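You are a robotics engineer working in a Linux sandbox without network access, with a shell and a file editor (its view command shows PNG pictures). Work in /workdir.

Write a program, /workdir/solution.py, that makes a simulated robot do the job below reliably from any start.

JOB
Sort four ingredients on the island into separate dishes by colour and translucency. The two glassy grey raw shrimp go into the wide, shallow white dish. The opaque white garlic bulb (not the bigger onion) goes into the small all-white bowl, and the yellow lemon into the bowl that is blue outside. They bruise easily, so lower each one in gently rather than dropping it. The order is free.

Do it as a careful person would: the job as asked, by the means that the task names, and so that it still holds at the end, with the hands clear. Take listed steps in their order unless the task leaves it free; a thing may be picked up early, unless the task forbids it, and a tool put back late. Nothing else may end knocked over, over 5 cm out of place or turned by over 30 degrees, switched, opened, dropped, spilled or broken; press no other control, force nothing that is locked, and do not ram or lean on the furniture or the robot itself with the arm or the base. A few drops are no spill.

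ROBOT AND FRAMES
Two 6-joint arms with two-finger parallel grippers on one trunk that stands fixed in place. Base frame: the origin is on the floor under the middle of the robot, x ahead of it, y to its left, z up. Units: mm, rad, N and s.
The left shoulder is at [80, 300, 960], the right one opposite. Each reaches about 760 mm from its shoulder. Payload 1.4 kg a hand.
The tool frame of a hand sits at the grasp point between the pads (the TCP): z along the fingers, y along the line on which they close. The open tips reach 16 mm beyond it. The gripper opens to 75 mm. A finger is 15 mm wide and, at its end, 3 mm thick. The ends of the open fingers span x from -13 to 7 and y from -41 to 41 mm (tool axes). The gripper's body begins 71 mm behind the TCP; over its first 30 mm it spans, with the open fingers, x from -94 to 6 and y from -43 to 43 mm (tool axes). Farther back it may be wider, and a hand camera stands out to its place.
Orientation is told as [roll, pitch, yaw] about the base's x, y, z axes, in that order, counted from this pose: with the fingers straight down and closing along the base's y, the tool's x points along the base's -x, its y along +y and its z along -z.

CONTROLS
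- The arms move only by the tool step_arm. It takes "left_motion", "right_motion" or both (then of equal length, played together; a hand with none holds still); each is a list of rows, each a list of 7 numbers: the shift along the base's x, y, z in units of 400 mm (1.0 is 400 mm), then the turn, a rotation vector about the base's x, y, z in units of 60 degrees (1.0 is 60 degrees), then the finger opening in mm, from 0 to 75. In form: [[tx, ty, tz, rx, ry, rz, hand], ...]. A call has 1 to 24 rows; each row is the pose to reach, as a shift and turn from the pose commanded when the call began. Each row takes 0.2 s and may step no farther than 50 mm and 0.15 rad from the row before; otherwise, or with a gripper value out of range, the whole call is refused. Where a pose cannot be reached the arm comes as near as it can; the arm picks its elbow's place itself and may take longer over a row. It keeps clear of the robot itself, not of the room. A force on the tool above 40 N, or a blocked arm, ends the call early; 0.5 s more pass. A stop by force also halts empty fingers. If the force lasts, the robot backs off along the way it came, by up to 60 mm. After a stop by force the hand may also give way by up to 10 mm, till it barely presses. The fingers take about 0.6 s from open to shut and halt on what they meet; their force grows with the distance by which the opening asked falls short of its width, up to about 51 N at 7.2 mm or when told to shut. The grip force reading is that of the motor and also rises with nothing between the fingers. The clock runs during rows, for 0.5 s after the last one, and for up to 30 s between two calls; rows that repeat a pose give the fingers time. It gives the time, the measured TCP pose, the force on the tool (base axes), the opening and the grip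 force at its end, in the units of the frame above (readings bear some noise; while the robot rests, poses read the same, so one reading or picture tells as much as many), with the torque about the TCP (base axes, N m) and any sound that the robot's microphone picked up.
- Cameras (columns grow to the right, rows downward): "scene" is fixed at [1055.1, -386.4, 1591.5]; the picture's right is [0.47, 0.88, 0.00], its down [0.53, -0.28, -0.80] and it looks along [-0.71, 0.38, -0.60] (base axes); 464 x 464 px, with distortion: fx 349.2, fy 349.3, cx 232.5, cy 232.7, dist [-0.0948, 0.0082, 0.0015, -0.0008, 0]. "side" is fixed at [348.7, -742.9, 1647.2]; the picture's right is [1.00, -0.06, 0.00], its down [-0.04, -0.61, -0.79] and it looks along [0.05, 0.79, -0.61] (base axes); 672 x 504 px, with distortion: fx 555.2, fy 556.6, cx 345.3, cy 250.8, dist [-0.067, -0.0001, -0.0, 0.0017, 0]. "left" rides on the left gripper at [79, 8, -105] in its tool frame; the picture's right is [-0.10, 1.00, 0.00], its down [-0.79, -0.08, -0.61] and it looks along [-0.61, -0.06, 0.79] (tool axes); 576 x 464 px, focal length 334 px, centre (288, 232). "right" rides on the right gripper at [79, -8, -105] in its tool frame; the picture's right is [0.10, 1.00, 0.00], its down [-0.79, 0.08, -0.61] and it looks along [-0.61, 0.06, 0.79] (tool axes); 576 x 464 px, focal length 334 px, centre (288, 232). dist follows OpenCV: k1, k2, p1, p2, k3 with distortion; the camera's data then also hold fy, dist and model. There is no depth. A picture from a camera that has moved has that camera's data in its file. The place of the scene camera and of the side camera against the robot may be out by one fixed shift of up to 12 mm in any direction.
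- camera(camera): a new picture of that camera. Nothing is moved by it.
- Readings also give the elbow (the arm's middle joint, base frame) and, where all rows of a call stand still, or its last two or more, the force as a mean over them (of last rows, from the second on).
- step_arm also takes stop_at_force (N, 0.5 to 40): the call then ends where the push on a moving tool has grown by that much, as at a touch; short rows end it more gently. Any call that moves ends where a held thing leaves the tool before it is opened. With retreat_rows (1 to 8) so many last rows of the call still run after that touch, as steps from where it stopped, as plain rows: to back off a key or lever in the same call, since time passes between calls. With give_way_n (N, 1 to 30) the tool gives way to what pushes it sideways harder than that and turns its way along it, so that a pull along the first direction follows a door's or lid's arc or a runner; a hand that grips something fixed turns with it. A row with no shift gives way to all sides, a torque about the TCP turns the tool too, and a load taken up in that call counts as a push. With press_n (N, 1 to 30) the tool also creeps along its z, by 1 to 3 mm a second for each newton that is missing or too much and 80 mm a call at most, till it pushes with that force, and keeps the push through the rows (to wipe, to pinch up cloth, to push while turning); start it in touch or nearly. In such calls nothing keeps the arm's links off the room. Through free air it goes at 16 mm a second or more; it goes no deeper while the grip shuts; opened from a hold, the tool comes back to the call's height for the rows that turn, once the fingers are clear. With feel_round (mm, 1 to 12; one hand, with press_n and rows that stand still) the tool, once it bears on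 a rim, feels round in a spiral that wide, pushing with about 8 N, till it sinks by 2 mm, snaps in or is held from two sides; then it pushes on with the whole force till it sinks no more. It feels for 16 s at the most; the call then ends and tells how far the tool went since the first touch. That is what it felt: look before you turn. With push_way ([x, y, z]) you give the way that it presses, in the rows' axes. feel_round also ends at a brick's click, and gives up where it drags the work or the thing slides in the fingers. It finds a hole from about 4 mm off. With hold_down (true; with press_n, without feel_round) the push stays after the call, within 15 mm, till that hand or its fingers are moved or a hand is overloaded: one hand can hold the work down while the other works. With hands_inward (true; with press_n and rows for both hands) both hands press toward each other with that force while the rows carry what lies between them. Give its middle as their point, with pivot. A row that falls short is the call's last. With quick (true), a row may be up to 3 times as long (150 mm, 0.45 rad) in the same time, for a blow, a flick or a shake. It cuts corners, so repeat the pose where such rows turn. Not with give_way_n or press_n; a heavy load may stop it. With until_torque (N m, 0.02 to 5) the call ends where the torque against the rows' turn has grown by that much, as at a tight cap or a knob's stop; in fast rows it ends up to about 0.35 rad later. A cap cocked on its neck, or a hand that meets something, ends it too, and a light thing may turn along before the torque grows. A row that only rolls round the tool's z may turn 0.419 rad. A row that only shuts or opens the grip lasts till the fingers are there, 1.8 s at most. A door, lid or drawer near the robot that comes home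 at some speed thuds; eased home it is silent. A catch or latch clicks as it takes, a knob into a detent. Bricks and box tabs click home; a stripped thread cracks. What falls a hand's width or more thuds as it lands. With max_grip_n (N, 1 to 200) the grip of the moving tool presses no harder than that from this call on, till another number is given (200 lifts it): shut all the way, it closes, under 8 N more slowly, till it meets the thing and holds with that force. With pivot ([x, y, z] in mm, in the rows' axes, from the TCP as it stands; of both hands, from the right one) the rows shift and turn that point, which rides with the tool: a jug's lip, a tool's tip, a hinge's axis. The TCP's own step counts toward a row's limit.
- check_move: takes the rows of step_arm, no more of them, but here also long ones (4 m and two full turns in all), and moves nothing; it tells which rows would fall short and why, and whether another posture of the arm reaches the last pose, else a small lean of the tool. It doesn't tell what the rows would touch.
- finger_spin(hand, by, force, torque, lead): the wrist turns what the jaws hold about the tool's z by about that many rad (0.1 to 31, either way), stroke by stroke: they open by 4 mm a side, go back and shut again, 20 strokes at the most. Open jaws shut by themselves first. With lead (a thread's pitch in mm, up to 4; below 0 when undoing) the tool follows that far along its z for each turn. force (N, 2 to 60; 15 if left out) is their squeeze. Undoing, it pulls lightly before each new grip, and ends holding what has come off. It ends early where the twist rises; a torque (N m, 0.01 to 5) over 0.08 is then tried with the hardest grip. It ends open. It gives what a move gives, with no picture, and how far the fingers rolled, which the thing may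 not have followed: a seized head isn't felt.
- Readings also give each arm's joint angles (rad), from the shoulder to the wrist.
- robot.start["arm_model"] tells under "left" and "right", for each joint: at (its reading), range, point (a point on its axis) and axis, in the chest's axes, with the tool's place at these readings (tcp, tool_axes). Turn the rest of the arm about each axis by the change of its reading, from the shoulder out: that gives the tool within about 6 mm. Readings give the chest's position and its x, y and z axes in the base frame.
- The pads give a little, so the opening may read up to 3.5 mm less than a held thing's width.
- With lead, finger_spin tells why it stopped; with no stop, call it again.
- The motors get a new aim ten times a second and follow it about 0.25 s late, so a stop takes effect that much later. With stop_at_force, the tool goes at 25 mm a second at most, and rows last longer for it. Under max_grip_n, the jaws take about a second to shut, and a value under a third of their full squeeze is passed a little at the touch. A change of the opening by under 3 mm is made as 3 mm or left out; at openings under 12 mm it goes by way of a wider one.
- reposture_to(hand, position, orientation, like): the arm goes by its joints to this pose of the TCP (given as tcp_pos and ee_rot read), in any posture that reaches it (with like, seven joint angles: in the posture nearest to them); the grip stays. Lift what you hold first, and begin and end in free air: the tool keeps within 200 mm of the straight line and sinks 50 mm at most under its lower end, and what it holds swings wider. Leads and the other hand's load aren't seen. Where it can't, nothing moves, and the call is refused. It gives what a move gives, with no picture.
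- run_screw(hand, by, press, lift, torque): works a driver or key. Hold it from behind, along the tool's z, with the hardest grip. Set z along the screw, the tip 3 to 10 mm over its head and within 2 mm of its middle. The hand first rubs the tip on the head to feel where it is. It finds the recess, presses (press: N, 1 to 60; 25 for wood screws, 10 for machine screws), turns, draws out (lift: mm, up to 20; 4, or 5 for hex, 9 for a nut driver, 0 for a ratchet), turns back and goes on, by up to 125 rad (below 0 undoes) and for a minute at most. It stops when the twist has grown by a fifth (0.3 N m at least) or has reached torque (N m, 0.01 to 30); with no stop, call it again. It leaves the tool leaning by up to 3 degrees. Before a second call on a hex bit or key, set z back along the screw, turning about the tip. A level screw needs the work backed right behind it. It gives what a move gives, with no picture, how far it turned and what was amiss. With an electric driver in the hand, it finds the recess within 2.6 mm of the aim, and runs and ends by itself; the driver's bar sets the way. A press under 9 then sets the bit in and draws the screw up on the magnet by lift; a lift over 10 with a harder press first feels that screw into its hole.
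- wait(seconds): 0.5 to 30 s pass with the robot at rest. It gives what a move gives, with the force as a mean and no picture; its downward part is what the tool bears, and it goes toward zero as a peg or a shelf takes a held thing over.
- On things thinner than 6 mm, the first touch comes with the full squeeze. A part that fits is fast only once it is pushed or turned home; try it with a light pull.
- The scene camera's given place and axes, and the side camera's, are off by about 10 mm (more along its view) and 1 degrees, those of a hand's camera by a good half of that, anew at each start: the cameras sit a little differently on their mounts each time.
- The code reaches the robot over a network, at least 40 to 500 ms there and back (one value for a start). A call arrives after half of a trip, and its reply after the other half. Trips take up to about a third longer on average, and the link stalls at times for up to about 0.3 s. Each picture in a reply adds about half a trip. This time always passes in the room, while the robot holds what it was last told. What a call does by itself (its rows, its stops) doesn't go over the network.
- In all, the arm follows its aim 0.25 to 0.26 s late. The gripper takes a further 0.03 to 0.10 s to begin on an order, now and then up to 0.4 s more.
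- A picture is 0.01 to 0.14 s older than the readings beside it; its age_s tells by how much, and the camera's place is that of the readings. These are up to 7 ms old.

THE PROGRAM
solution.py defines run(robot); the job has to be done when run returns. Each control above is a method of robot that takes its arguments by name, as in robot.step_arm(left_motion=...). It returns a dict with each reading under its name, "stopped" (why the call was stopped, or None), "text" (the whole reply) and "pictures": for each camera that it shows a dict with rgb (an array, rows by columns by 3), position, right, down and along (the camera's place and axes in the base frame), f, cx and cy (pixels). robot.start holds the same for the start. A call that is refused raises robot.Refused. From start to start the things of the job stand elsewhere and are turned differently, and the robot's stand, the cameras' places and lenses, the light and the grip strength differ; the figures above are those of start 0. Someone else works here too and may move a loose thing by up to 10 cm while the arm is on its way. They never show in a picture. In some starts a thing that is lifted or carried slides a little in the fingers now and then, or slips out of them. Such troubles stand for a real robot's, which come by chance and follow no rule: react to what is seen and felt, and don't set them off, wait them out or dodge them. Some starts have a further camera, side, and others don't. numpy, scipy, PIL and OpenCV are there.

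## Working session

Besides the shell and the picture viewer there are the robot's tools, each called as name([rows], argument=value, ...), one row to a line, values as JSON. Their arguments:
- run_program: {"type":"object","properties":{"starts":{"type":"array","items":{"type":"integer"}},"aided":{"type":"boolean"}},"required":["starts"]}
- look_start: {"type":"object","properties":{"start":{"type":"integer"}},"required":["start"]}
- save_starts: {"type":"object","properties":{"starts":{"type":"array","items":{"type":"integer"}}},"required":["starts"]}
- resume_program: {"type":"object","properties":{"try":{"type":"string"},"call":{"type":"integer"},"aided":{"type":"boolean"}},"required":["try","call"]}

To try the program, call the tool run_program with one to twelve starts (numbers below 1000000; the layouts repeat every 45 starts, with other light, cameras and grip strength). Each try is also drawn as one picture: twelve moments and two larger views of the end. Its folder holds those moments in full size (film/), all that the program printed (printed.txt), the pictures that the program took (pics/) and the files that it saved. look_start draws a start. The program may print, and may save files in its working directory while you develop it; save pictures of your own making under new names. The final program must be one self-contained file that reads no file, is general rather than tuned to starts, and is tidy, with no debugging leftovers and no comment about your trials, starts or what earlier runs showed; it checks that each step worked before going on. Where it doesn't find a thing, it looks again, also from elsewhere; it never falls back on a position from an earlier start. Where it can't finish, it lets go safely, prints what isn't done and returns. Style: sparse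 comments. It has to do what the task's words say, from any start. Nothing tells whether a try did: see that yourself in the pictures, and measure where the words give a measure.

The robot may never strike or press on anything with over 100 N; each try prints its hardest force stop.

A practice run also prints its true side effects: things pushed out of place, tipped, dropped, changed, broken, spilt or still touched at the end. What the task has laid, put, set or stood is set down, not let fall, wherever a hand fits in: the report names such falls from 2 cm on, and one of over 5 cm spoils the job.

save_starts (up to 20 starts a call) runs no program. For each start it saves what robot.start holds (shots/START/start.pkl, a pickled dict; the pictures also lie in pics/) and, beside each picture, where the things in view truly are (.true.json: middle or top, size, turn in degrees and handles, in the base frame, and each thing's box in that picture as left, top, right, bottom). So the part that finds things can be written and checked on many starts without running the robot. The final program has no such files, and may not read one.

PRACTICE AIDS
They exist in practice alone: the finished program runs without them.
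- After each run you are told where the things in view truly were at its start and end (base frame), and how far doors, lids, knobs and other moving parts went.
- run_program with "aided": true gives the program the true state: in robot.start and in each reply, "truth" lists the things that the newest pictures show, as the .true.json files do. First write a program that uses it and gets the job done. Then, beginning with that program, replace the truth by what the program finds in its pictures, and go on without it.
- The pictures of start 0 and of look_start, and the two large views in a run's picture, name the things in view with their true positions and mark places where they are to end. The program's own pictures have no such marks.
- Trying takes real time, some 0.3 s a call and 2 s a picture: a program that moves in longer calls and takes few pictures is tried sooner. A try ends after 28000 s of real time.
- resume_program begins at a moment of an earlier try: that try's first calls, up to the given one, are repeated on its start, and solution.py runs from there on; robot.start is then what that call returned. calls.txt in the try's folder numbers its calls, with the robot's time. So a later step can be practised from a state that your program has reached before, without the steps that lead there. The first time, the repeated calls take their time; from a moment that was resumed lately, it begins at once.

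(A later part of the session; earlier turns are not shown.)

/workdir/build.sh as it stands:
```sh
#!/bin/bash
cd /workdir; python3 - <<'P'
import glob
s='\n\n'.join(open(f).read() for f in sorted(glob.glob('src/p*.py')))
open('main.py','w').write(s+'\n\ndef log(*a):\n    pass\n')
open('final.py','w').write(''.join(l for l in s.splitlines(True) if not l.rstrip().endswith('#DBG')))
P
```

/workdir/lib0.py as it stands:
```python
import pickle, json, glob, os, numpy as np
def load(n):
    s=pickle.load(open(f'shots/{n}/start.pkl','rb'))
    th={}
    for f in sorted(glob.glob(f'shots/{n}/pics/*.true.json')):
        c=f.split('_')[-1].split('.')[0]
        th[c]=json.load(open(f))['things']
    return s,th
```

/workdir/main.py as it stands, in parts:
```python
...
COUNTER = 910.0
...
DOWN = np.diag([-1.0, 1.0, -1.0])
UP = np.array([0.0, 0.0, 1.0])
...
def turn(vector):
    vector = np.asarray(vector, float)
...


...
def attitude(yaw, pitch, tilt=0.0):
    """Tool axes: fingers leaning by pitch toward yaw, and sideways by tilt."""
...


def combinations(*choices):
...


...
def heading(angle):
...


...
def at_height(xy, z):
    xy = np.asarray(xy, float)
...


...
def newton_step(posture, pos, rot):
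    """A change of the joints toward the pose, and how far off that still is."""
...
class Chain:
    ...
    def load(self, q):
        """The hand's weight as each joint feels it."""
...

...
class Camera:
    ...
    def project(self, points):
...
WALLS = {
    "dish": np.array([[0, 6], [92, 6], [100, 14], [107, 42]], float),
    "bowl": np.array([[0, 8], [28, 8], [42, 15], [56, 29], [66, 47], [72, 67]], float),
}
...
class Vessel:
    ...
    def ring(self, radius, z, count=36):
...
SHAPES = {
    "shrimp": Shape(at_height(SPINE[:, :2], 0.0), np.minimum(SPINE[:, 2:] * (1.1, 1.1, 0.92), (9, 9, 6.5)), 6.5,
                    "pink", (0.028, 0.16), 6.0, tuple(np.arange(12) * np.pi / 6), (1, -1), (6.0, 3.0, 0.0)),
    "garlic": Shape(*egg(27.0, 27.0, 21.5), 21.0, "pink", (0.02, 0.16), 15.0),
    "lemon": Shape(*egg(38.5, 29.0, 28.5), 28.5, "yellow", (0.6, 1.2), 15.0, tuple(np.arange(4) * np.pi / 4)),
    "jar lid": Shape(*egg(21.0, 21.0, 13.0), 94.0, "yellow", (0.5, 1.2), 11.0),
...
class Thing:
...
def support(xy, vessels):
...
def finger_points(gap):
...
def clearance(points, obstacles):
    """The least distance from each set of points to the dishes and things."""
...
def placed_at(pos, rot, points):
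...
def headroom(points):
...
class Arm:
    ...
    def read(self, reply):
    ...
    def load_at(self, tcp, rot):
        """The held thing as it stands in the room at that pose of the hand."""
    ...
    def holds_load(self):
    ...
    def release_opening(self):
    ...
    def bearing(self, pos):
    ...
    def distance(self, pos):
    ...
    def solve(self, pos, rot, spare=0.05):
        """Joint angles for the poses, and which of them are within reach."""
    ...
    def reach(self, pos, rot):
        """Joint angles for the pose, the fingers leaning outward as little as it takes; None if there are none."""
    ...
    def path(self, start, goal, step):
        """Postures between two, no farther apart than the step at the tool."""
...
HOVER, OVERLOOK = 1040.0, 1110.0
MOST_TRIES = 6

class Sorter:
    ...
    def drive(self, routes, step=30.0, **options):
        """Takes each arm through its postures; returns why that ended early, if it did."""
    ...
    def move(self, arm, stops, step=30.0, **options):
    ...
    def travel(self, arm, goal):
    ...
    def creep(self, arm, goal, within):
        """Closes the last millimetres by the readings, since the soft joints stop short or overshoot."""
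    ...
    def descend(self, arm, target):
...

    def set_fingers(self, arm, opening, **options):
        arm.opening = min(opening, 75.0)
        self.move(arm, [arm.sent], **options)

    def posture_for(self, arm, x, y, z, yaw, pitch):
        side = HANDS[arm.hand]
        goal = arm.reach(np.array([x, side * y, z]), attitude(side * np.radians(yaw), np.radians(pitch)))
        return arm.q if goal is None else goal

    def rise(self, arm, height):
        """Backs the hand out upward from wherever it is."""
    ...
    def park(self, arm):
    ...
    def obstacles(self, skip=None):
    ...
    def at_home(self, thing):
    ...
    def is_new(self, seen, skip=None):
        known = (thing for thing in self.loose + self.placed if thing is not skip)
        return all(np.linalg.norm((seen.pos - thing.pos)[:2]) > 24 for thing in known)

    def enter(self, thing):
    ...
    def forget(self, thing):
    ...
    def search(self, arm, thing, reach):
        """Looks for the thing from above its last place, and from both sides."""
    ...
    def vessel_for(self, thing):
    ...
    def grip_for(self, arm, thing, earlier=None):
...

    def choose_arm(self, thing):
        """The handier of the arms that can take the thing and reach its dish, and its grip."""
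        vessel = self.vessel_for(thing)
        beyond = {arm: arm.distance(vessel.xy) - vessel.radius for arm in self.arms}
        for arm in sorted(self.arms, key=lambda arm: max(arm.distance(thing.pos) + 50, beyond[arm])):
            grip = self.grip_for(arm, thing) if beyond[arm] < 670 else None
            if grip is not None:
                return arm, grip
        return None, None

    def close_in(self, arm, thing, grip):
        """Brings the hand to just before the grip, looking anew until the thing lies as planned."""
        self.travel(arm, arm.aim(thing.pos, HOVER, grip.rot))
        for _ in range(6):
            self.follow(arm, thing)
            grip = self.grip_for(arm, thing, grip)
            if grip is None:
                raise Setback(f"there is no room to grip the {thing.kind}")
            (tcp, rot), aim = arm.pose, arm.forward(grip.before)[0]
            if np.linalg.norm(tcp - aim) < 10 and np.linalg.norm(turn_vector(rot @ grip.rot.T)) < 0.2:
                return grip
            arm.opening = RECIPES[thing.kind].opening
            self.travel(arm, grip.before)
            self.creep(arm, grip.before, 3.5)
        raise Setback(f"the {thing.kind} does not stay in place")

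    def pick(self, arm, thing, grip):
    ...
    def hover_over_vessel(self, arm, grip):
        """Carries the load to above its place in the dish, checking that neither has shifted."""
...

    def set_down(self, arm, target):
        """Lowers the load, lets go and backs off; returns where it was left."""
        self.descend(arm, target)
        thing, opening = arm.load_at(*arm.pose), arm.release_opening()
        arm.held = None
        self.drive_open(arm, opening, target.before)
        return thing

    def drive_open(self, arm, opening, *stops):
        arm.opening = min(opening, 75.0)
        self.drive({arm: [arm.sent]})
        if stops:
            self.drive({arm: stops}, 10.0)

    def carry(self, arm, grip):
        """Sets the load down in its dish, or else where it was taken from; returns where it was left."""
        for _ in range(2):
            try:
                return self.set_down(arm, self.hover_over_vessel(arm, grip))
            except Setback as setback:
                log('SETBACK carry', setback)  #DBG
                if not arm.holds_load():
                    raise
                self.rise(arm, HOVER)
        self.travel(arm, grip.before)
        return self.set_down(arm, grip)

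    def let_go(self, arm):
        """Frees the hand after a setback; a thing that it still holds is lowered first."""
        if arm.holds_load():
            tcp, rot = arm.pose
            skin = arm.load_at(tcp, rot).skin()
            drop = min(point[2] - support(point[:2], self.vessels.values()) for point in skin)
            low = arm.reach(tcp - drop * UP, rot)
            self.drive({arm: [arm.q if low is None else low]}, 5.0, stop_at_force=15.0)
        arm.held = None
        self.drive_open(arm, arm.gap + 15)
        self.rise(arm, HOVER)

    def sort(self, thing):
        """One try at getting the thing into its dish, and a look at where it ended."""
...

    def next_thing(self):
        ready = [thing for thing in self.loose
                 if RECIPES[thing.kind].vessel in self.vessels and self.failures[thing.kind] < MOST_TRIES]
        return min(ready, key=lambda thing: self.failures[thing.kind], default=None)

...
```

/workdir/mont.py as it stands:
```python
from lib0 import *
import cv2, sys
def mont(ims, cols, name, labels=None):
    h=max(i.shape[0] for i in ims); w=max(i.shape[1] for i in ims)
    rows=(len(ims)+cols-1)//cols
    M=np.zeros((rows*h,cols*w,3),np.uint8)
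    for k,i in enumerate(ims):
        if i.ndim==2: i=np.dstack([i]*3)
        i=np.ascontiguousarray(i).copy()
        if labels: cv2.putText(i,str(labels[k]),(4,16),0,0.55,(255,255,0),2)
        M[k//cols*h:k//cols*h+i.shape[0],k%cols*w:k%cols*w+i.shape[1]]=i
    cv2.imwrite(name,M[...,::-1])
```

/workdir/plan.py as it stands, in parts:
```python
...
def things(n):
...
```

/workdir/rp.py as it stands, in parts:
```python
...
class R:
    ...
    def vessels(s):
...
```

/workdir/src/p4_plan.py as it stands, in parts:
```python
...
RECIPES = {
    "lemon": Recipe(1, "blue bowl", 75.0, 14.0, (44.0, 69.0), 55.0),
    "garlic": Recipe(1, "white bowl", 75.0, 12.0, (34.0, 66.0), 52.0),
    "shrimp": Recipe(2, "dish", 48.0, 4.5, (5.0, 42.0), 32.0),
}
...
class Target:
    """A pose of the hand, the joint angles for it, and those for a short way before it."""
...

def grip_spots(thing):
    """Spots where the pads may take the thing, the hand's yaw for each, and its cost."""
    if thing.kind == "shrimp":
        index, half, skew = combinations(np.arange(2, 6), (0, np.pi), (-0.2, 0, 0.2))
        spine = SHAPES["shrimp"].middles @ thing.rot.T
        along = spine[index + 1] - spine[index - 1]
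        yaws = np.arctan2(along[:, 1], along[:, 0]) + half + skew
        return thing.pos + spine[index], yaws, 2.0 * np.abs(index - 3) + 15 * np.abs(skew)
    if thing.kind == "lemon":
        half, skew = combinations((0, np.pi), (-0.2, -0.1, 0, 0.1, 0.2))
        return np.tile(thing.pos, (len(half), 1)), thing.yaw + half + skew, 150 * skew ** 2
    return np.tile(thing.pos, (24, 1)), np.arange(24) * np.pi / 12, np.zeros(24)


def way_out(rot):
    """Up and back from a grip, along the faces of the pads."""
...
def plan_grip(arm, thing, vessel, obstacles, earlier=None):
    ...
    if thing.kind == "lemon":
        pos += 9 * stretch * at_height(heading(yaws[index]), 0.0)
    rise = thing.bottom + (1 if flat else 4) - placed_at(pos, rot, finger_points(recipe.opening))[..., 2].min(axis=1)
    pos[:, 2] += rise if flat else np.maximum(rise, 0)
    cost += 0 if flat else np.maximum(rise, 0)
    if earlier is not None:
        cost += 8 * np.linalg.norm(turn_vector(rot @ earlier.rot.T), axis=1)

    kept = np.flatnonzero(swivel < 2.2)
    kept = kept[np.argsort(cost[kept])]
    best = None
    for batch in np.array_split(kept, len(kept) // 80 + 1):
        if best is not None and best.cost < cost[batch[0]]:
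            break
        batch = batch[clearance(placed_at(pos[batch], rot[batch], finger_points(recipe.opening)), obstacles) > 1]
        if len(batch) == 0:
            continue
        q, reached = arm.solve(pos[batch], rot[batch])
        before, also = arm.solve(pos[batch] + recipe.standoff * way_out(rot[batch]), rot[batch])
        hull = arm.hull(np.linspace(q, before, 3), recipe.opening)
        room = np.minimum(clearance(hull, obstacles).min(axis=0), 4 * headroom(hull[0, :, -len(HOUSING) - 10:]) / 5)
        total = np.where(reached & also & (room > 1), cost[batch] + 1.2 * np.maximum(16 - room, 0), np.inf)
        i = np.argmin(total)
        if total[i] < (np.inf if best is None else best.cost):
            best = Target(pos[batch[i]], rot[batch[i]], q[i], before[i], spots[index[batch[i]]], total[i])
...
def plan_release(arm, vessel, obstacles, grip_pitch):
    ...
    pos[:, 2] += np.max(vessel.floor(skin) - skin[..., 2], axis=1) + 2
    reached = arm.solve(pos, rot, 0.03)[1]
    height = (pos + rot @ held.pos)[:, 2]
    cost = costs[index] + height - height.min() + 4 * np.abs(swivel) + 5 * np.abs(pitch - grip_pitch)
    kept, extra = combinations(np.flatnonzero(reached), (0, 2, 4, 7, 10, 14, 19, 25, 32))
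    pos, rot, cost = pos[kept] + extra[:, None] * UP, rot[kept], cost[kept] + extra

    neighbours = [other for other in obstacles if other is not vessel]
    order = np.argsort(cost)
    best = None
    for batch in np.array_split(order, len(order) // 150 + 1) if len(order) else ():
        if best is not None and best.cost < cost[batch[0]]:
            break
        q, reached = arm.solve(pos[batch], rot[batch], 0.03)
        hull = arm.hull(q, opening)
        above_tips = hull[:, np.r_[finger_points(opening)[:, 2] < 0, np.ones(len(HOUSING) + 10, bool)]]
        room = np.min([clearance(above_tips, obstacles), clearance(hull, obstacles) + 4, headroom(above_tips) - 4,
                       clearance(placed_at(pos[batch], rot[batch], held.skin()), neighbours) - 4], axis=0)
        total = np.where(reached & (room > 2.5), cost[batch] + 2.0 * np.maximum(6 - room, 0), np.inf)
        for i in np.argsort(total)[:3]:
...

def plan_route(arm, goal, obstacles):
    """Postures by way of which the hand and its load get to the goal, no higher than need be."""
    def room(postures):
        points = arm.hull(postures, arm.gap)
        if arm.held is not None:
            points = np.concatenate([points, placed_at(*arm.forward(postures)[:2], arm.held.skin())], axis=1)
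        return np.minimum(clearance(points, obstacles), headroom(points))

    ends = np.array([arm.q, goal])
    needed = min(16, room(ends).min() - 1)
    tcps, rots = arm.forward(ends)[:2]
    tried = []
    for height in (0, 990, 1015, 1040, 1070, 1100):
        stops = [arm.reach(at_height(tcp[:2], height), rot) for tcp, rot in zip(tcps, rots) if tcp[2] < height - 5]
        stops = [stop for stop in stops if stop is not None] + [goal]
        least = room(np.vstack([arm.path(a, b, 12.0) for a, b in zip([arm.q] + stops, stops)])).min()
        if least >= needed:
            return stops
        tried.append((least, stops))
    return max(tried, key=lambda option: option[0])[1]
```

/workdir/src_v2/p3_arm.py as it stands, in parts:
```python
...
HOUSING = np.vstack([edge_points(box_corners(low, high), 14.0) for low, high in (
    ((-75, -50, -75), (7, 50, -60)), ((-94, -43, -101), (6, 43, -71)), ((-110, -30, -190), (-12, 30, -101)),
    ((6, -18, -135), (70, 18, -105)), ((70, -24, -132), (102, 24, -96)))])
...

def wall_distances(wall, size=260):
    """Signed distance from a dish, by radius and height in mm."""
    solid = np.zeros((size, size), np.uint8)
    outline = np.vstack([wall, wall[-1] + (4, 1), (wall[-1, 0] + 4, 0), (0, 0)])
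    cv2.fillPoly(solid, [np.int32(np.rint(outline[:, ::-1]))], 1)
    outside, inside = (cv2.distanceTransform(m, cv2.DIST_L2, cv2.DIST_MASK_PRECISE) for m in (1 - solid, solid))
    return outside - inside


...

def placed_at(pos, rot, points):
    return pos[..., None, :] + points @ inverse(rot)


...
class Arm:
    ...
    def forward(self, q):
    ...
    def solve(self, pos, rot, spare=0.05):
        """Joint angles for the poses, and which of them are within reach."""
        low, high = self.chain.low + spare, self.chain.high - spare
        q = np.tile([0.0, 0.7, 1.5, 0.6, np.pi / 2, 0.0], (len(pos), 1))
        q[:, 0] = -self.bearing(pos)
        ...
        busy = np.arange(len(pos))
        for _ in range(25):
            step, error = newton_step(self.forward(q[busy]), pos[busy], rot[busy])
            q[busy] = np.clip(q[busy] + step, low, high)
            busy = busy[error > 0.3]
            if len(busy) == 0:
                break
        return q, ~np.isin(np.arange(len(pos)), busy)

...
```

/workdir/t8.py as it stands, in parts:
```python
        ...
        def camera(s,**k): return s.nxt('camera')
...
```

```bash
cd /workdir && cat > edit.py <<'E'
def sub(path, pairs):
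    s=open(path).read()
    for a,b in pairs:
        assert s.count(a)==1,(path,a,s.count(a))
        s=s.replace(a,b)
    open(path,'w').write(s)
E
python3 - <<'E'
from edit import sub
sub('src/p4_plan.py',[
('''def plan_route(arm, goal, obstacles):''','''def plan_push(arm, thing, obstacles):
    """The start and the end of a stroke of the shut fingers that slides a hemmed-in thing into the open."""
    angles = np.arange(24) * np.pi / 12
    ways, skin = at_height(heading(angles), 0.0), thing.skin()
    track = clearance(skin + np.linspace(0, PUSH, 5)[:, None, None, None] * ways[:, None], obstacles)
    free = (track.min(axis=0) > min(track[0, 0], 0) - 2) & (thing.pos[0] + PUSH * ways[:, 0] > min(thing.pos[0], 380))
    index, swivel, pitch, tilt, aside = combinations(np.flatnonzero(free), np.arange(-4, 5) * 0.45, (-0.5, 0, 0.35, 0.65),
                                                     (-0.85, -0.45, 0, 0.45, 0.85), (-7, 0, 7))
    way, rot = ways[index], attitude(arm.bearing(thing.pos) + swivel, pitch, tilt)
    behind = np.max((thing.pos - skin) @ ways.T, axis=0)[index] + 16
    pos = thing.pos - behind[:, None] * way + aside[:, None] * np.cross(UP, way) - 13 * rot[..., 2]
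    fingers = finger_points(SHUT)
    pos[:, 2] += max(thing.bottom + 2, thing.pos[2] - 12) - placed_at(pos, rot, fingers)[..., 2].min(axis=1)
    stroke = (PUSH + 10) * way
    cost = (-np.minimum(track[-1], 40)[index] + 2 * np.abs(swivel) + 8 * np.abs(pitch) + 8 * np.abs(tilt)
            + np.abs(aside) + 6 * (way @ np.r_[heading(arm.bearing(thing.pos)), 0]))

    def targets(batch):
        starts, ends = pos[batch], pos[batch] + stroke[batch]
        back = 60 * way_out(rot[batch])
        solved = [arm.solve(at, rot[batch]) for at in (starts + back, starts, ends, ends + back)]
        q, reached = (np.array(part) for part in zip(*solved))
        hull = arm.hull(np.concatenate([np.linspace(a, b, 3) for a, b in zip(q, q[1:])]), SHUT)
        room = np.min([clearance(hull, obstacles).min(axis=0), clearance(hull[:3], [thing]).min(axis=0) + 4,
                       headroom(hull[:, :, len(fingers):]).min(axis=0) - 4], axis=0)
        total = np.where(reached.all(axis=0) & (room > 2), cost[batch] + 2 * np.maximum(8 - room, 0), np.inf)
        i = np.argmin(total)
        return [Target(at[i], rot[batch[i]], q[k, i], q[before, i], thing.pos + slid * way[batch[i]], total[i])
                for at, k, before, slid in ((starts, 1, 0, 0), (ends, 2, 3, PUSH))]

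    best = None
    for batch in cheapest_first(cost, 150):
        if best is not None and best[0].cost < cost[batch[0]]:
            break
        batch = batch[clearance(placed_at(pos[batch], rot[batch], fingers), obstacles) > 2]
        if len(batch):
            found = targets(batch)
            if found[0].cost < (np.inf if best is None else best[0].cost):
                best = found
    return best


def plan_route(arm, goal, obstacles):'''),
('''def grip_spots(thing):''','''def cheapest_first(cost, size):
    """The options of finite cost, in batches."""
    order = np.argsort(cost)[:np.isfinite(cost).sum()]
    return [order[first:first + size] for first in range(0, len(order), size)]


def grip_spots(thing):'''),
('''    kept = np.flatnonzero(swivel < 2.2)
    kept = kept[np.argsort(cost[kept])]
    best = None
    for batch in np.array_split(kept, len(kept) // 80 + 1):
''','''    best = None
    for batch in cheapest_first(np.where(swivel < 2.2, cost, np.inf), 80):
'''),
('''    order = np.argsort(cost)
    best = None
    for batch in np.array_split(order, len(order) // 150 + 1) if len(order) else ():
''','''    best = None
    for batch in cheapest_first(cost, 150):
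'''),
('''32.0),
}
''','''32.0),
}
PUSH, SHUT = 70.0, 3.0
'''),
])
E
./build.sh; cat > t_push.py <<'E'
import rp,main as M,time,numpy as np
from scipy.spatial.transform import Rotation
r=rp.R(64); S=r.S
V=r.vessels(); print(V)
jars=[M.Thing('jar lid',np.array([519,-499,1004.]),np.eye(3)),M.Thing('jar lid',np.array([549,-430,1004.]),np.eye(3))]
obs=list(V.values())+jars
rng=np.random.default_rng(0)
e=lambda R:np.degrees(Rotation.from_matrix(R@M.DOWN).as_euler('xyz')).round()
for kind,name,rad in (('shrimp','white bowl',52),('shrimp','white bowl',70),('shrimp','dish',118),('lemon','blue bowl',88),('garlic','white bowl',78)):
  for ang in range(60,301,40):
    xy=V[name].xy+rad*M.heading(np.radians(ang))
    yaw=np.radians(ang+90) if kind=='lemon' else rng.uniform(0,6.28)
    th=M.Thing(kind,np.r_[xy,910+M.SHAPES[kind].rise],M.turn(M.UP*yaw))
    out=[]; t=time.time()
    for arm in S.arms:
        if arm.distance(th.pos)>700: continue
        g=M.plan_grip(arm,th,V[M.RECIPES[kind].vessel],obs)
        if g: out.append(f'{arm.hand[0]} grip {e(g.rot)} {g.cost:.0f}'); continue
        p=M.plan_push(arm,th,obs)
        out.append(f'{arm.hand[0]} push {e(p[0].rot)} {(p[1].spot-th.pos)[:2].round()} {p[0].cost:.0f}' if p else arm.hand[0]+' none')
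    print(kind,name,rad,ang,out,round(time.time()-t,1))
E
python3 t_push.py
```

```text
{'white bowl': Vessel(kind='bowl', xy=array([ 647.12871816, -187.30391767]), score=0.8780265807023228), 'dish': Vessel(kind='dish', xy=array([531.14969502,  47.77422571]), score=0.8008867282072979), 'blue bowl': Vessel(kind='bowl', xy=array([716.38069224, 311.43540335]), score=0.749550386535126)}
shrimp white bowl 52 60 ['r none'] 6.9
shrimp white bowl 52 100 ['r none'] 6.0
shrimp white bowl 52 140 ['l none', 'r none'] 5.9
shrimp white bowl 52 180 ['r none'] 6.3
shrimp white bowl 52 220 ['r none'] 6.0
shrimp white bowl 52 260 ['r none'] 5.4
shrimp white bowl 52 300 ['r none'] 2.1
shrimp white bowl 70 60 ['r none'] 10.1
shrimp white bowl 70 100 ['l none', 'r none'] 16.5
shrimp white bowl 70 140 ['l none', 'r none'] 14.0
shrimp white bowl 70 180 ['l none', 'r none'] 18.3
shrimp white bowl 70 220 ['r none'] 8.8
shrimp white bowl 70 260 ['r none'] 10.8
shrimp white bowl 70 300 ['r none'] 7.1
shrimp dish 118 60 ['l push [-26.   0.  62.] [-61.  35.] 6', 'r none'] 17.8
shrimp dish 118 100 ['l grip [-12. -10.  10.] 45', 'r none'] 14.5
shrimp dish 118 140 ['l grip [ -0. -40. -31.] 27', 'r grip [-13. -29.  82.] 38'] 1.4
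shrimp dish 118 180 ['l grip [  0. -40.   1.] 25', 'r grip [  0. -40.   1.] 25'] 0.6
shrimp dish 118 220 ['l grip [ 12. -20. -46.] 46', 'r grip [ 12. -10. -44.] 50'] 1.0
shrimp dish 118 260 ['l grip [ 15. -39. -34.] 48', 'r grip [ 12. -20.  -2.] 48'] 0.7
shrimp dish 118 300 ['l none', 'r grip [ 15. -39.   4.] 39'] 9.0
lemon blue bowl 88 60 ['l none'] 7.9
lemon blue bowl 88 100 ['l grip [-27. -47.  36.] 30'] 0.4
lemon blue bowl 88 140 ['l grip [-23. -38.  65.] 29'] 0.4
lemon blue bowl 88 180 ['l push [  0. -37.   1.] [-18. -68.] -6'] 1.8
lemon blue bowl 88 220 ['l grip [ 21. -28. -60.] 25'] 0.4
lemon blue bowl 88 260 ['l grip [ 27. -47. -36.] 30'] 0.4
lemon blue bowl 88 300 ['l none'] 7.6
garlic white bowl 78 60 ['r none'] 5.0
garlic white bowl 78 100 ['l none', 'r grip [-12. -39.  23.] 30'] 5.8
garlic white bowl 78 140 ['l none', 'r grip [-21. -28.  55.] 26'] 7.5
garlic white bowl 78 180 ['l none', 'r grip [-19. -19.  97.] 27'] 5.0
garlic white bowl 78 220 ['r grip [ 19. -19. -52.] 26'] 0.7
garlic white bowl 78 260 ['r grip [ 21. -28. -25.] 24'] 0.6
garlic white bowl 78 300 ['r grip [ 27. -47.  -6.] 37'] 1.3
```

```bash
cd /workdir && cat > t_outer.py <<'E'
import rp,main as M,numpy as np,cv2
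from mont import mont
r=rp.R(64); V=r.vessels()
OUT={'bowl':[(33,0),(33,5),(45,11),(60,26),(70,45),(76,68)],'dish':[(96,0),(104,11),(111,43)]}
ims=[]
for i,names in ((85,['white bowl']),(80,['white bowl']),(103,['dish']),(103,['blue bowl']),(82,['dish']),(100,['white bowl'])):
    v=r.views[i]; k=3
    im=cv2.resize(v.rgb,None,fx=k,fy=k,interpolation=cv2.INTER_CUBIC)
    ves=V[names[0]]
    for rad,h in OUT[ves.kind]:
        p=(v.camera.project(ves.ring(rad,910+h,72))+0.5)*k-0.5
        for u in p: cv2.circle(im,(int(u[0]),int(u[1])),1,(255,0,0),-1)
    c=(v.camera.project(np.r_[ves.xy,935])*k).astype(int)
    im=np.pad(im,((400,400),(400,400),(0,0)))
    ims.append(np.ascontiguousarray(im[c[1]+150:c[1]+650,c[0]+110:c[0]+690]))
mont(ims,3,'view/a.png',list(range(6)))
E
python3 t_outer.py
```

```text
(no output)
```

View /workdir/view/a.png

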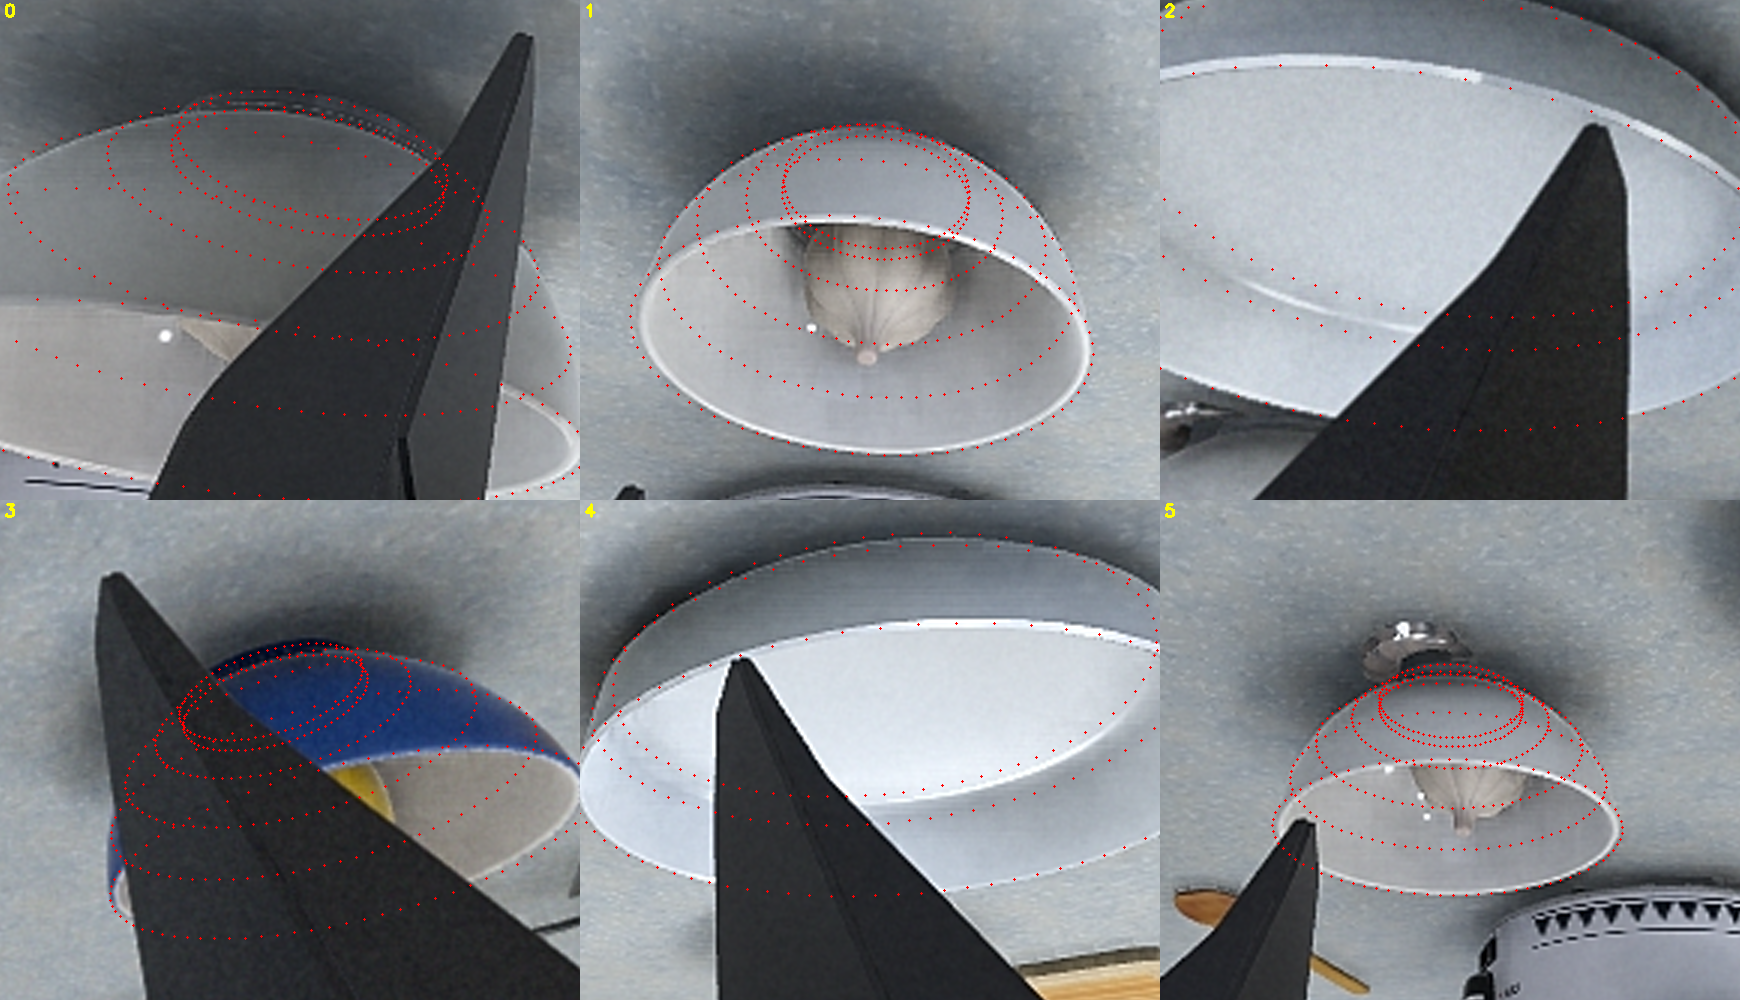

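```bash
cd /workdir && python3 - <<'E'
from edit import sub
s=open('src/p4_plan.py').read()
a=s.index('def plan_push'); b=s.index('def plan_route')
new='''def plan_push(arm, thing, obstacles):
    """The start and the end of a stroke of the shut fingers that slides a hemmed-in thing into the open."""
    ways, skin = at_height(heading(np.arange(24) * np.pi / 12), 0.0), thing.skin()
    track = clearance(skin + np.linspace(0, PUSH, 5)[:, None, None, None] * ways[:, None], obstacles)
    free = (track.min(axis=0) > min(track[0, 0], 0) - 3) & (thing.pos[0] + PUSH * ways[:, 0] > min(thing.pos[0], 380))
    index, swivel, pitch, tilt, aside = combinations(np.flatnonzero(free), np.arange(-5, 6) * 0.4,
                                                     (-0.5, 0, 0.35, 0.65), (-0.85, -0.45, 0, 0.45, 0.85), (-8, 0, 8))
    way, rot = ways[index], attitude(arm.bearing(thing.pos) + swivel, pitch, tilt)
    behind = np.max((thing.pos - skin) @ ways.T, axis=0)[index] + 16
    pos = thing.pos - behind[:, None] * way + aside[:, None] * np.cross(UP, way) - 13 * rot[..., 2]
    fingers = finger_points(SHUT)
    tips = placed_at(pos, rot, fingers[fingers[:, 2] > 15])
    pos[:, 2] += max(thing.bottom + 2, thing.pos[2] - 12) - tips[..., 2].min(axis=1)
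    back, stroke = 60 * way_out(rot), (PUSH + 10) * way
    corners = np.array([pos + back, pos, pos + stroke, pos + stroke + back])
    cost = (-np.minimum(track[-1], 40)[index] + 2 * np.abs(swivel) + 8 * np.abs(pitch) + 8 * np.abs(tilt)
            + np.abs(aside) + 6 * (way @ np.r_[heading(arm.bearing(thing.pos)), 0]))

    best = None
    for batch in cheapest_first(cost, 200):
        if best is not None and best[0].cost < cost[batch[0]]:
            break
        batch = batch[clearance(placed_at(pos[batch], rot[batch], fingers), obstacles) > 2]
        batch = batch[arm.solve(pos[batch], rot[batch])[1]]
        hand = placed_at(np.linspace(corners[:-1, batch], corners[1:, batch], 3), rot[batch],
                         np.vstack([fingers, HOUSING]))
        room = np.min([clearance(hand, obstacles).min(axis=(0, 1)), clearance(hand[:, 0], [thing]).min(axis=0) + 4,
                       headroom(hand[0, 1, :, len(fingers):]) - 4], axis=0)
        total = np.where(room > 2, cost[batch] + 2 * np.maximum(8 - room, 0), np.inf)
        for i in np.argsort(total)[:5]:
            if total[i] >= (np.inf if best is None else best[0].cost):
                break
            at, axes = corners[:, batch[i]], rot[batch[i]]
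            q, reached = arm.solve(at, np.tile(axes, (4, 1, 1)))
            if reached.all():
                best = (Target(at[1], axes, q[1], q[0], thing.pos, total[i]),
                        Target(at[2], axes, q[2], q[3], thing.pos + PUSH * way[batch[i]], total[i]))
    return best


'''
open('src/p4_plan.py','w').write(s[:a]+new+s[b:])
sub('src/p3_arm.py',[
("outline = np.vstack([wall, wall[-1] + (4, 1), (wall[-1, 0] + 4, 0), (0, 0)])","outline = np.vstack([wall, wall[-1] + (4, 1), wall[-2:0:-1] + (5, -3), (wall[1, 0] + 6, 0), (0, 0)])"),
("""        for _ in range(25):
            step, error = newton_step(self.forward(q[busy]), pos[busy], rot[busy])
            q[busy] = np.clip(q[busy] + step, low, high)
            busy = busy[error > 0.3]
            if len(busy) == 0:
                break
""","""        for _ in range(25):
            if len(busy) == 0:
                break
            step, error = newton_step(self.forward(q[busy]), pos[busy], rot[busy])
            q[busy] = np.clip(q[busy] + step, low, high)
            busy = busy[error > 0.3]
"""),
])
sub('src/p4_plan.py',[
('''        batch = batch[clearance(placed_at(pos[batch], rot[batch], finger_points(recipe.opening)), obstacles) > 1]
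        if len(batch) == 0:
''','''        lifted = clearance(thing.skin() + (lifts * way_out(rot[batch]))[:, :, None], obstacles)
        batch = batch[(clearance(placed_at(pos[batch], rot[batch], finger_points(recipe.opening)), obstacles) > 1)
                      & (lifted.min(axis=0) > np.minimum(lifted[0], 0) - 3)]
        if len(batch) == 0:
'''),
('''    best = None
    for batch in cheapest_first(np.where(swivel''','''    lifts = np.linspace(0, recipe.standoff, 4)[:, None, None]
    best = None
    for batch in cheapest_first(np.where(swivel'''),
])
E
./build.sh; python3 t_push.py
```

```text
{'white bowl': Vessel(kind='bowl', xy=array([ 647.12871816, -187.30391767]), score=0.8780265807023228), 'dish': Vessel(kind='dish', xy=array([531.14969502,  47.77422571]), score=0.8008867282072979), 'blue bowl': Vessel(kind='bowl', xy=array([716.38069224, 311.43540335]), score=0.749550386535126)}
shrimp white bowl 52 60 ['r none'] 1.9
shrimp white bowl 52 100 ['r grip [-15. -39.  40.] 53'] 0.6
shrimp white bowl 52 140 ['l none', 'r grip [-13. -29.  52.] 50'] 3.0
shrimp white bowl 52 180 ['r push [-55. -24.  87.] [-18. -68.] 2'] 1.4
shrimp white bowl 52 220 ['r grip [ 13. -29. -59.] 52'] 1.1
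shrimp white bowl 52 260 ['r grip [ 13. -29. -19.] 46'] 0.8
shrimp white bowl 52 300 ['r none'] 1.4
shrimp white bowl 70 60 ['r none'] 3.2
shrimp white bowl 70 100 ['l none', 'r none'] 5.2
shrimp white bowl 70 140 ['l none', 'r push [-31. -33.  35.] [-61. -35.] -15'] 3.8
shrimp white bowl 70 180 ['l none', 'r push [-49.   0.  81.] [-35. -61.] -24'] 4.3
shrimp white bowl 70 220 ['r push [ 50. -13. -31.] [-61.  35.] -29'] 0.9
shrimp white bowl 70 260 ['r push [ 55. -24. -48.] [ 61. -35.] -10'] 2.4
shrimp white bowl 70 300 ['r none'] 2.8
shrimp dish 118 60 ['l grip [-12.  20.  97.] 61', 'r none'] 4.3
shrimp dish 118 100 ['l grip [  0. -40. -75.] 34', 'r none'] 3.5
shrimp dish 118 140 ['l grip [  0. -40. -46.] 22', 'r grip [-13. -29.  82.] 38'] 1.4
shrimp dish 118 180 ['l grip [  0. -40.   1.] 21', 'r grip [  0. -40.   1.] 22'] 0.4
shrimp dish 118 220 ['l grip [ 12. -20. -46.] 46', 'r grip [  0. -40.  41.] 33'] 1.1
shrimp dish 118 260 ['l grip [ 15. -39. -34.] 48', 'r grip [ 12. -20.  -2.] 48'] 1.4
shrimp dish 118 300 ['l none', 'r grip [ 15. -39.   4.] 39'] 3.7
lemon blue bowl 88 60 ['l none'] 3.7
lemon blue bowl 88 100 ['l grip [-27. -47.  36.] 30'] 0.4
lemon blue bowl 88 140 ['l grip [-23. -38.  65.] 29'] 0.4
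lemon blue bowl 88 180 ['l push [ 49.   0. -68.] [-35.  61.] -30'] 1.0
lemon blue bowl 88 220 ['l grip [ 21. -28. -60.] 25'] 0.3
lemon blue bowl 88 260 ['l grip [ 27. -47. -36.] 30'] 0.4
lemon blue bowl 88 300 ['l none'] 3.8
garlic white bowl 78 60 ['r none'] 4.6
garlic white bowl 78 100 ['l none', 'r grip [-12. -39.  23.] 30'] 4.8
garlic white bowl 78 140 ['l none', 'r grip [-21. -28.  55.] 26'] 4.4
garlic white bowl 78 180 ['l push [  49.    0. -135.] [-49. -49.] -13', 'r grip [  0. -40.   0.] 21'] 3.3
garlic white bowl 78 220 ['r grip [  0. -50.  30.] 23'] 0.5
garlic white bowl 78 260 ['r grip [ 21. -28. -25.] 24'] 0.6
garlic white bowl 78 300 ['r grip [ 27. -47.  -6.] 37'] 1.1
```

```bash
cd /workdir && python3 - <<'E'
from edit import sub
s=open('src/p3_arm.py').read()
a=s.index('def wall_distances'); b=s.index('def placed_at')
new='''def signed_distances(outline, size=260):
    solid = np.zeros((size, size), np.uint8)
    cv2.fillPoly(solid, [np.int32(np.rint(outline[:, ::-1]))], 1)
    outside, inside = (cv2.distanceTransform(m, cv2.DIST_L2, cv2.DIST_MASK_PRECISE) for m in (1 - solid, solid))
    return outside - inside


def wall_distances(wall):
    """Distances from a dish by radius and height: as if it were solid below its overhang, and as if it were full."""
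    rim = wall[-1] + (4, 1)
    return (signed_distances(np.vstack([wall, rim, (rim[0], 0), (0, 0)])),
            signed_distances(np.vstack([(0, rim[1]), rim, wall[-2:0:-1] + (5, -3), (wall[1, 0] + 6, 0), (0, 0)])))


WALL_DISTANCES = {kind: wall_distances(wall) for kind, wall in WALLS.items()}


def distance_from(obstacle, points):
    if isinstance(obstacle, Vessel):
        tables = WALL_DISTANCES[obstacle.kind]
        cells = tuple(np.clip(cell + 0.5, 0, len(tables[0]) - 1).astype(int)
                      for cell in (np.linalg.norm(points[..., :2] - obstacle.xy, axis=-1), points[..., 2] - COUNTER))
        return np.maximum(*(table[cells].min(axis=-1) for table in tables))
    offset = points - obstacle.pos
    if obstacle.kind == "jar lid":
        return np.maximum(np.linalg.norm(offset[..., :2], axis=-1) - 25, offset[..., 2] - 12).min(axis=-1)
    shape = SHAPES[obstacle.kind]
    radii = np.max(np.abs(shape.middles) + shape.radii, axis=0) + 3
    return (np.linalg.norm(offset @ obstacle.rot / radii, axis=-1).min(axis=-1) - 1) * radii.min()


def clearance(points, obstacles):
    """The least distance from each set of points to the dishes and things."""
    return np.min([np.full(points.shape[:-2], 200.0), *(distance_from(other, points) for other in obstacles)], axis=0)


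'''
open('src/p3_arm.py','w').write(s[:a]+new+s[b:])
E
./build.sh; python3 t_push.py
```

```text
{'white bowl': Vessel(kind='bowl', xy=array([ 647.12871816, -187.30391767]), score=0.8780265807023228), 'dish': Vessel(kind='dish', xy=array([531.14969502,  47.77422571]), score=0.8008867282072979), 'blue bowl': Vessel(kind='bowl', xy=array([716.38069224, 311.43540335]), score=0.749550386535126)}
shrimp white bowl 52 60 ['r none'] 1.6
shrimp white bowl 52 100 ['r none'] 1.9
shrimp white bowl 52 140 ['l none', 'r none'] 4.7
shrimp white bowl 52 180 ['r push [-55. -24.  87.] [-18. -68.] 2'] 1.7
shrimp white bowl 52 220 ['r push [ 55. -24. -67.] [ 35. -61.] 8'] 1.7
shrimp white bowl 52 260 ['r none'] 1.9
shrimp white bowl 52 300 ['r none'] 1.6
shrimp white bowl 70 60 ['r none'] 2.5
shrimp white bowl 70 100 ['l none', 'r none'] 3.9
shrimp white bowl 70 140 ['l none', 'r push [-31. -33.  35.] [-61. -35.] -15'] 3.3
shrimp white bowl 70 180 ['l none', 'r push [-49.   0.  81.] [-35. -61.] -24'] 4.2
shrimp white bowl 70 220 ['r push [ 50. -13. -31.] [-61.  35.] -29'] 0.8
shrimp white bowl 70 260 ['r push [ 55. -24. -48.] [ 61. -35.] -10'] 2.5
shrimp white bowl 70 300 ['r none'] 2.9
shrimp dish 118 60 ['l grip [-12.  20.  97.] 61', 'r none'] 4.6
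shrimp dish 118 100 ['l grip [  0. -40. -75.] 34', 'r none'] 4.1
shrimp dish 118 140 ['l grip [  0. -40. -46.] 22', 'r grip [-13. -29.  82.] 38'] 2.1
shrimp dish 118 180 ['l grip [  0. -40.   1.] 21', 'r grip [  0. -40.   1.] 22'] 0.6
shrimp dish 118 220 ['l grip [ 12. -20. -46.] 46', 'r grip [  0. -40.  41.] 33'] 1.8
shrimp dish 118 260 ['l grip [ 15. -39. -34.] 48', 'r grip [ 12. -20.  -2.] 48'] 2.1
shrimp dish 118 300 ['l none', 'r grip [ 15. -39.  16.] 41'] 4.3
lemon blue bowl 88 60 ['l none'] 2.7
lemon blue bowl 88 100 ['l grip [-27. -47.  36.] 30'] 0.4
lemon blue bowl 88 140 ['l grip [-23. -38.  65.] 29'] 0.7
lemon blue bowl 88 180 ['l push [ 49.   0. -68.] [-35.  61.] -30'] 1.3
lemon blue bowl 88 220 ['l grip [ 21. -28. -60.] 25'] 0.4
lemon blue bowl 88 260 ['l grip [ 27. -47. -36.] 30'] 0.5
lemon blue bowl 88 300 ['l none'] 2.4
garlic white bowl 78 60 ['r none'] 2.7
garlic white bowl 78 100 ['l none', 'r grip [-12. -39.  23.] 30'] 4.2
garlic white bowl 78 140 ['l none', 'r grip [-21. -28.  55.] 26'] 4.1
garlic white bowl 78 180 ['l push [  49.    0. -135.] [-49. -49.] -13', 'r grip [  0. -40.   0.] 21'] 3.3
garlic white bowl 78 220 ['r grip [  0. -50.  30.] 23'] 0.6
garlic white bowl 78 260 ['r grip [ 21. -28. -25.] 24'] 0.9
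garlic white bowl 78 300 ['r none'] 3.6
```

```bash
cd /workdir && python3 - <<'E'
from edit import sub
s=open('src/p5_job.py').read()
a=s.index('    def choose_arm'); b=s.index('    def close_in')
s=s[:a]+'''    def choose(self, thing):
        """The handier arm for the thing, with the step that it can take and the plan for that."""
        vessel = self.vessel_for(thing)
        beyond = {arm: arm.distance(vessel.xy) - vessel.radius for arm in self.arms}
        arms = sorted(self.arms, key=lambda arm: max(arm.distance(thing.pos) + 50, beyond[arm]))
        for arm in arms:
            grip = self.grip_for(arm, thing) if beyond[arm] < 670 else None
            if grip is not None:
                return arm, self.transfer, grip
        for arm in arms:
            stroke = plan_push(arm, thing, self.obstacles(thing))
            if stroke is not None:
                return arm, self.push, stroke
        return None, None, None

'''+s[b:]
a=s.index('    def set_down'); b=s.index('    def next_thing')
s=s[:a]+'''    def set_down(self, arm, target):
        """Lowers the load, lets go and backs off; returns where it was left."""
        self.descend(arm, target)
        thing = arm.load_at(*arm.pose)
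        self.open_hand(arm, arm.release_opening())
        self.drive({arm: [target.before]}, 10.0)
        return thing

    def transfer(self, arm, thing, grip):
        """Takes the thing to its dish, or else back to where it lay; returns where it was left."""
        grip = self.close_in(arm, thing, grip)
        self.pick(arm, thing, grip)
        for _ in range(2):
            try:
                return self.set_down(arm, self.hover_over_vessel(arm, grip))
            except Setback as setback:  #DBG
                log('SETBACK carry', setback)  #DBG
                if not arm.holds_load():  #DBG
                    raise  #DBG
                self.rise(arm, HOVER)  #DBG
            except Setback:
                if not arm.holds_load():
                    raise
                self.rise(arm, HOVER)
        self.travel(arm, grip.before)
        return self.set_down(arm, grip)

    def push(self, arm, thing, stroke):
        """Slides the thing out of a tight spot; returns where it was left."""
        start, end = stroke
        log('NOTE push', thing.kind, thing.pos.round(), (end.spot - thing.pos).round(), np.degrees(Rotation.from_matrix(start.rot @ DOWN).as_euler('xyz')).round(), round(start.cost))  #DBG
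        self.set_fingers(arm, SHUT)
        self.travel(arm, start.before)
        self.creep(arm, start.before, 3.0)
        self.descend(arm, start)
        self.move(arm, [end.q + arm.sent - start.q, end.before], 5.0)
        self.forget(thing)
        return Thing(thing.kind, end.spot, thing.rot)

    def let_go(self, arm):
        """Frees the hand after a setback; a thing that it still holds is lowered first."""
        if arm.holds_load():
            tcp, rot = arm.pose
            skin = arm.load_at(tcp, rot).skin()
            drop = min(point[2] - support(point[:2], self.vessels.values()) for point in skin)
            low = arm.reach(tcp - drop * UP, rot)
            self.drive({arm: [arm.q if low is None else low]}, 5.0, stop_at_force=15.0)
        self.open_hand(arm, arm.gap + 15)

    def check(self, arm, left):
        """Looks where the thing has come to rest."""
        left.pos[2] = support(left.pos[:2], self.vessels.values()) + SHAPES[left.kind].rise
        try:
            seen = self.search(arm, left, 220.0)
        except Setback:
            seen = None
        if seen is not None:
            self.enter(seen)
        log('NOTE left unseen' if seen is None else '  left' if self.at_home(seen) else 'NOTE left outside', left.kind, seen and seen.pos.round())  #DBG

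    def sort(self, thing):
        """One try at getting the thing into its dish."""
        arm, step, plan = self.choose(thing)
        log('==', thing.kind, arm and arm.hand, thing.pos.round())  #DBG
        if arm is None:
            log('NOTE no plan', thing.kind, thing.pos.round())  #DBG
            self.forget(thing)
            return
        for other in self.arms:
            if other is not arm:
                self.park(other)
        try:
            left = step(arm, thing, plan)
        except Setback as setback:  #DBG
            log('SETBACK', setback)  #DBG
            left = None if arm.held is None else arm.load_at(*arm.pose)  #DBG
            self.let_go(arm)  #DBG
        except Setback:
            left = None if arm.held is None else arm.load_at(*arm.pose)
            self.let_go(arm)
        self.rise(arm, HOVER)
        arm.opening = 75.0
        if left is not None:
            self.check(arm, left)

'''+s[b:]
open('src/p5_job.py','w').write(s)
sub('src/p5_job.py',[
('''    def set_fingers(self, arm, opening, **options):
        arm.opening = min(opening, 75.0)
        self.move(arm, [arm.sent], **options)
''','''    def set_fingers(self, arm, opening, **options):
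        arm.opening = opening
        self.move(arm, [arm.sent], **options)

    def open_hand(self, arm, opening):
        arm.held, arm.opening = None, min(opening, 75.0)
        self.drive({arm: [arm.sent]})
'''),
('''        return all(np.linalg.norm((seen.pos - thing.pos)[:2]) > 24 for thing in known)''',
'''        return all(np.linalg.norm((seen.pos - thing.pos)[:2]) > (20 if thing.kind == seen.kind else 30)
                   for thing in known)'''),
('MOST_TRIES = 6','MOST_TRIES = 8'),
])
E
./build.sh
cat > dev_solution.py <<'E'
import sys; sys.path.insert(0,'/workdir')
import main, pickle, traceback, numpy as np, time, os, json
np.set_printoptions(suppress=True, linewidth=200)
CFG=json.load(open('/workdir/dev.json'))
class Wrap:
    def __init__(s, robot):
        s.r=robot; s.start=robot.start; s.Refused=robot.Refused; s.calls=[]; s.f=open('log.txt','w'); s.clock=0; s.old=[]
        if CFG.get('resume'):
            L=pickle.load(open('/workdir/runs/'+CFG['resume'][0]+'/log.pkl','rb'))
            s.start=L['start']; s.old=L['calls'][:CFG['resume'][1]]
        s.rng=np.random.default_rng(int(abs(sum(s.start['pictures']['scene']['position']))*10)+CFG.get('seed',0))
        s.count=None; s.drops=0
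    def note(s, name, kw, call):
        if len(s.calls)<len(s.old):
            assert s.old[len(s.calls)][0]==name; reply=s.old[len(s.calls)][2]
        else: reply=call(**kw)
        s.clock=reply.get('clock',s.clock)
        s.calls.append((name,kw,dict(reply)))
        if reply.get('stopped') or 'sound' in str(list(reply)): s.log('   TEXT', reply.get('stopped'), [(k,v) for k,v in reply.items() if 'sound' in k or 'hear' in k])
        return reply
    def step_arm(s, **kw):
        """With CFG drop: the test harness opens the hand on the way, to practise the recovery."""
        if 'max_grip_n' in kw:
            s.count=int(s.rng.integers(8,26)) if s.rng.random()<CFG.get('drop',0) and s.drops<3 else None
        elif s.count is not None:
            key=next(k for k in kw if k.endswith('_motion')); rows=kw[key]
            if rows[0][6]>0: s.count=None
            elif s.count<=len(rows):
                k=max(s.count,1); s.count=None; s.drops+=1
                rows=[r[:6]+[0.0 if i<k-1 else 75.0] for i,r in enumerate(rows[:k+2])]
                s.note('step_arm',{key:rows},s.r.step_arm)
                reply=dict(s.note('step_arm',{key:[[0,0,0,0,0,0,0.0]]},s.r.step_arm)); reply['stopped']='HARNESS DROP'
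                return reply
            else: s.count-=len(rows)
        return s.note('step_arm',kw,s.r.step_arm)
    def camera(s, **kw): return s.note('camera',kw,s.r.camera)
    def log(s,*a):
        print(f'{len(s.calls):3d} {s.clock:5.1f}',*a,file=s.f,flush=True)
        if str(a[0]).startswith(('SETBACK','NOTE')) and not str(a[0]).endswith('carry'): print(len(s.calls),*[str(x)[:70] for x in a])
def run(robot):
    w=Wrap(robot); main.log=w.log
    try: main.run(w)
    except Exception:
        traceback.print_exc(file=sys.stdout)
    cams=[(v.hand,v.camera,v.matched) for v in w.sorter.atlas.views]
    pickle.dump(dict(start=w.start,calls=w.calls,cams=cams,unknowns=w.sorter.atlas.unknowns,tips={a.hand:(a.lens,a.tip_shift) for a in w.sorter.arms}),open('log.pkl','wb'))
E
cp dev_solution.py solution.py; echo '{"resume":["011_start64",93]}' > dev.json
python3 -c "
import rp,main as M,numpy as np
r=rp.R(64); V=r.vessels()
th=M.Thing('shrimp',np.r_[V['white bowl'].xy,925],np.eye(3))
print(M.plan_push(r.S.arms[1],th,list(V.values())), M.plan_grip(r.S.arms[1],th,V['dish'],list(V.values())) is not None)
th=M.Thing('lemon',np.r_[V['white bowl'].xy,947],np.eye(3))
print(M.plan_push(r.S.arms[1],th,list(V.values())), M.plan_grip(r.S.arms[1],th,V['dish'],list(V.values())) is not None)
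"
```

```text
None False
None False
```

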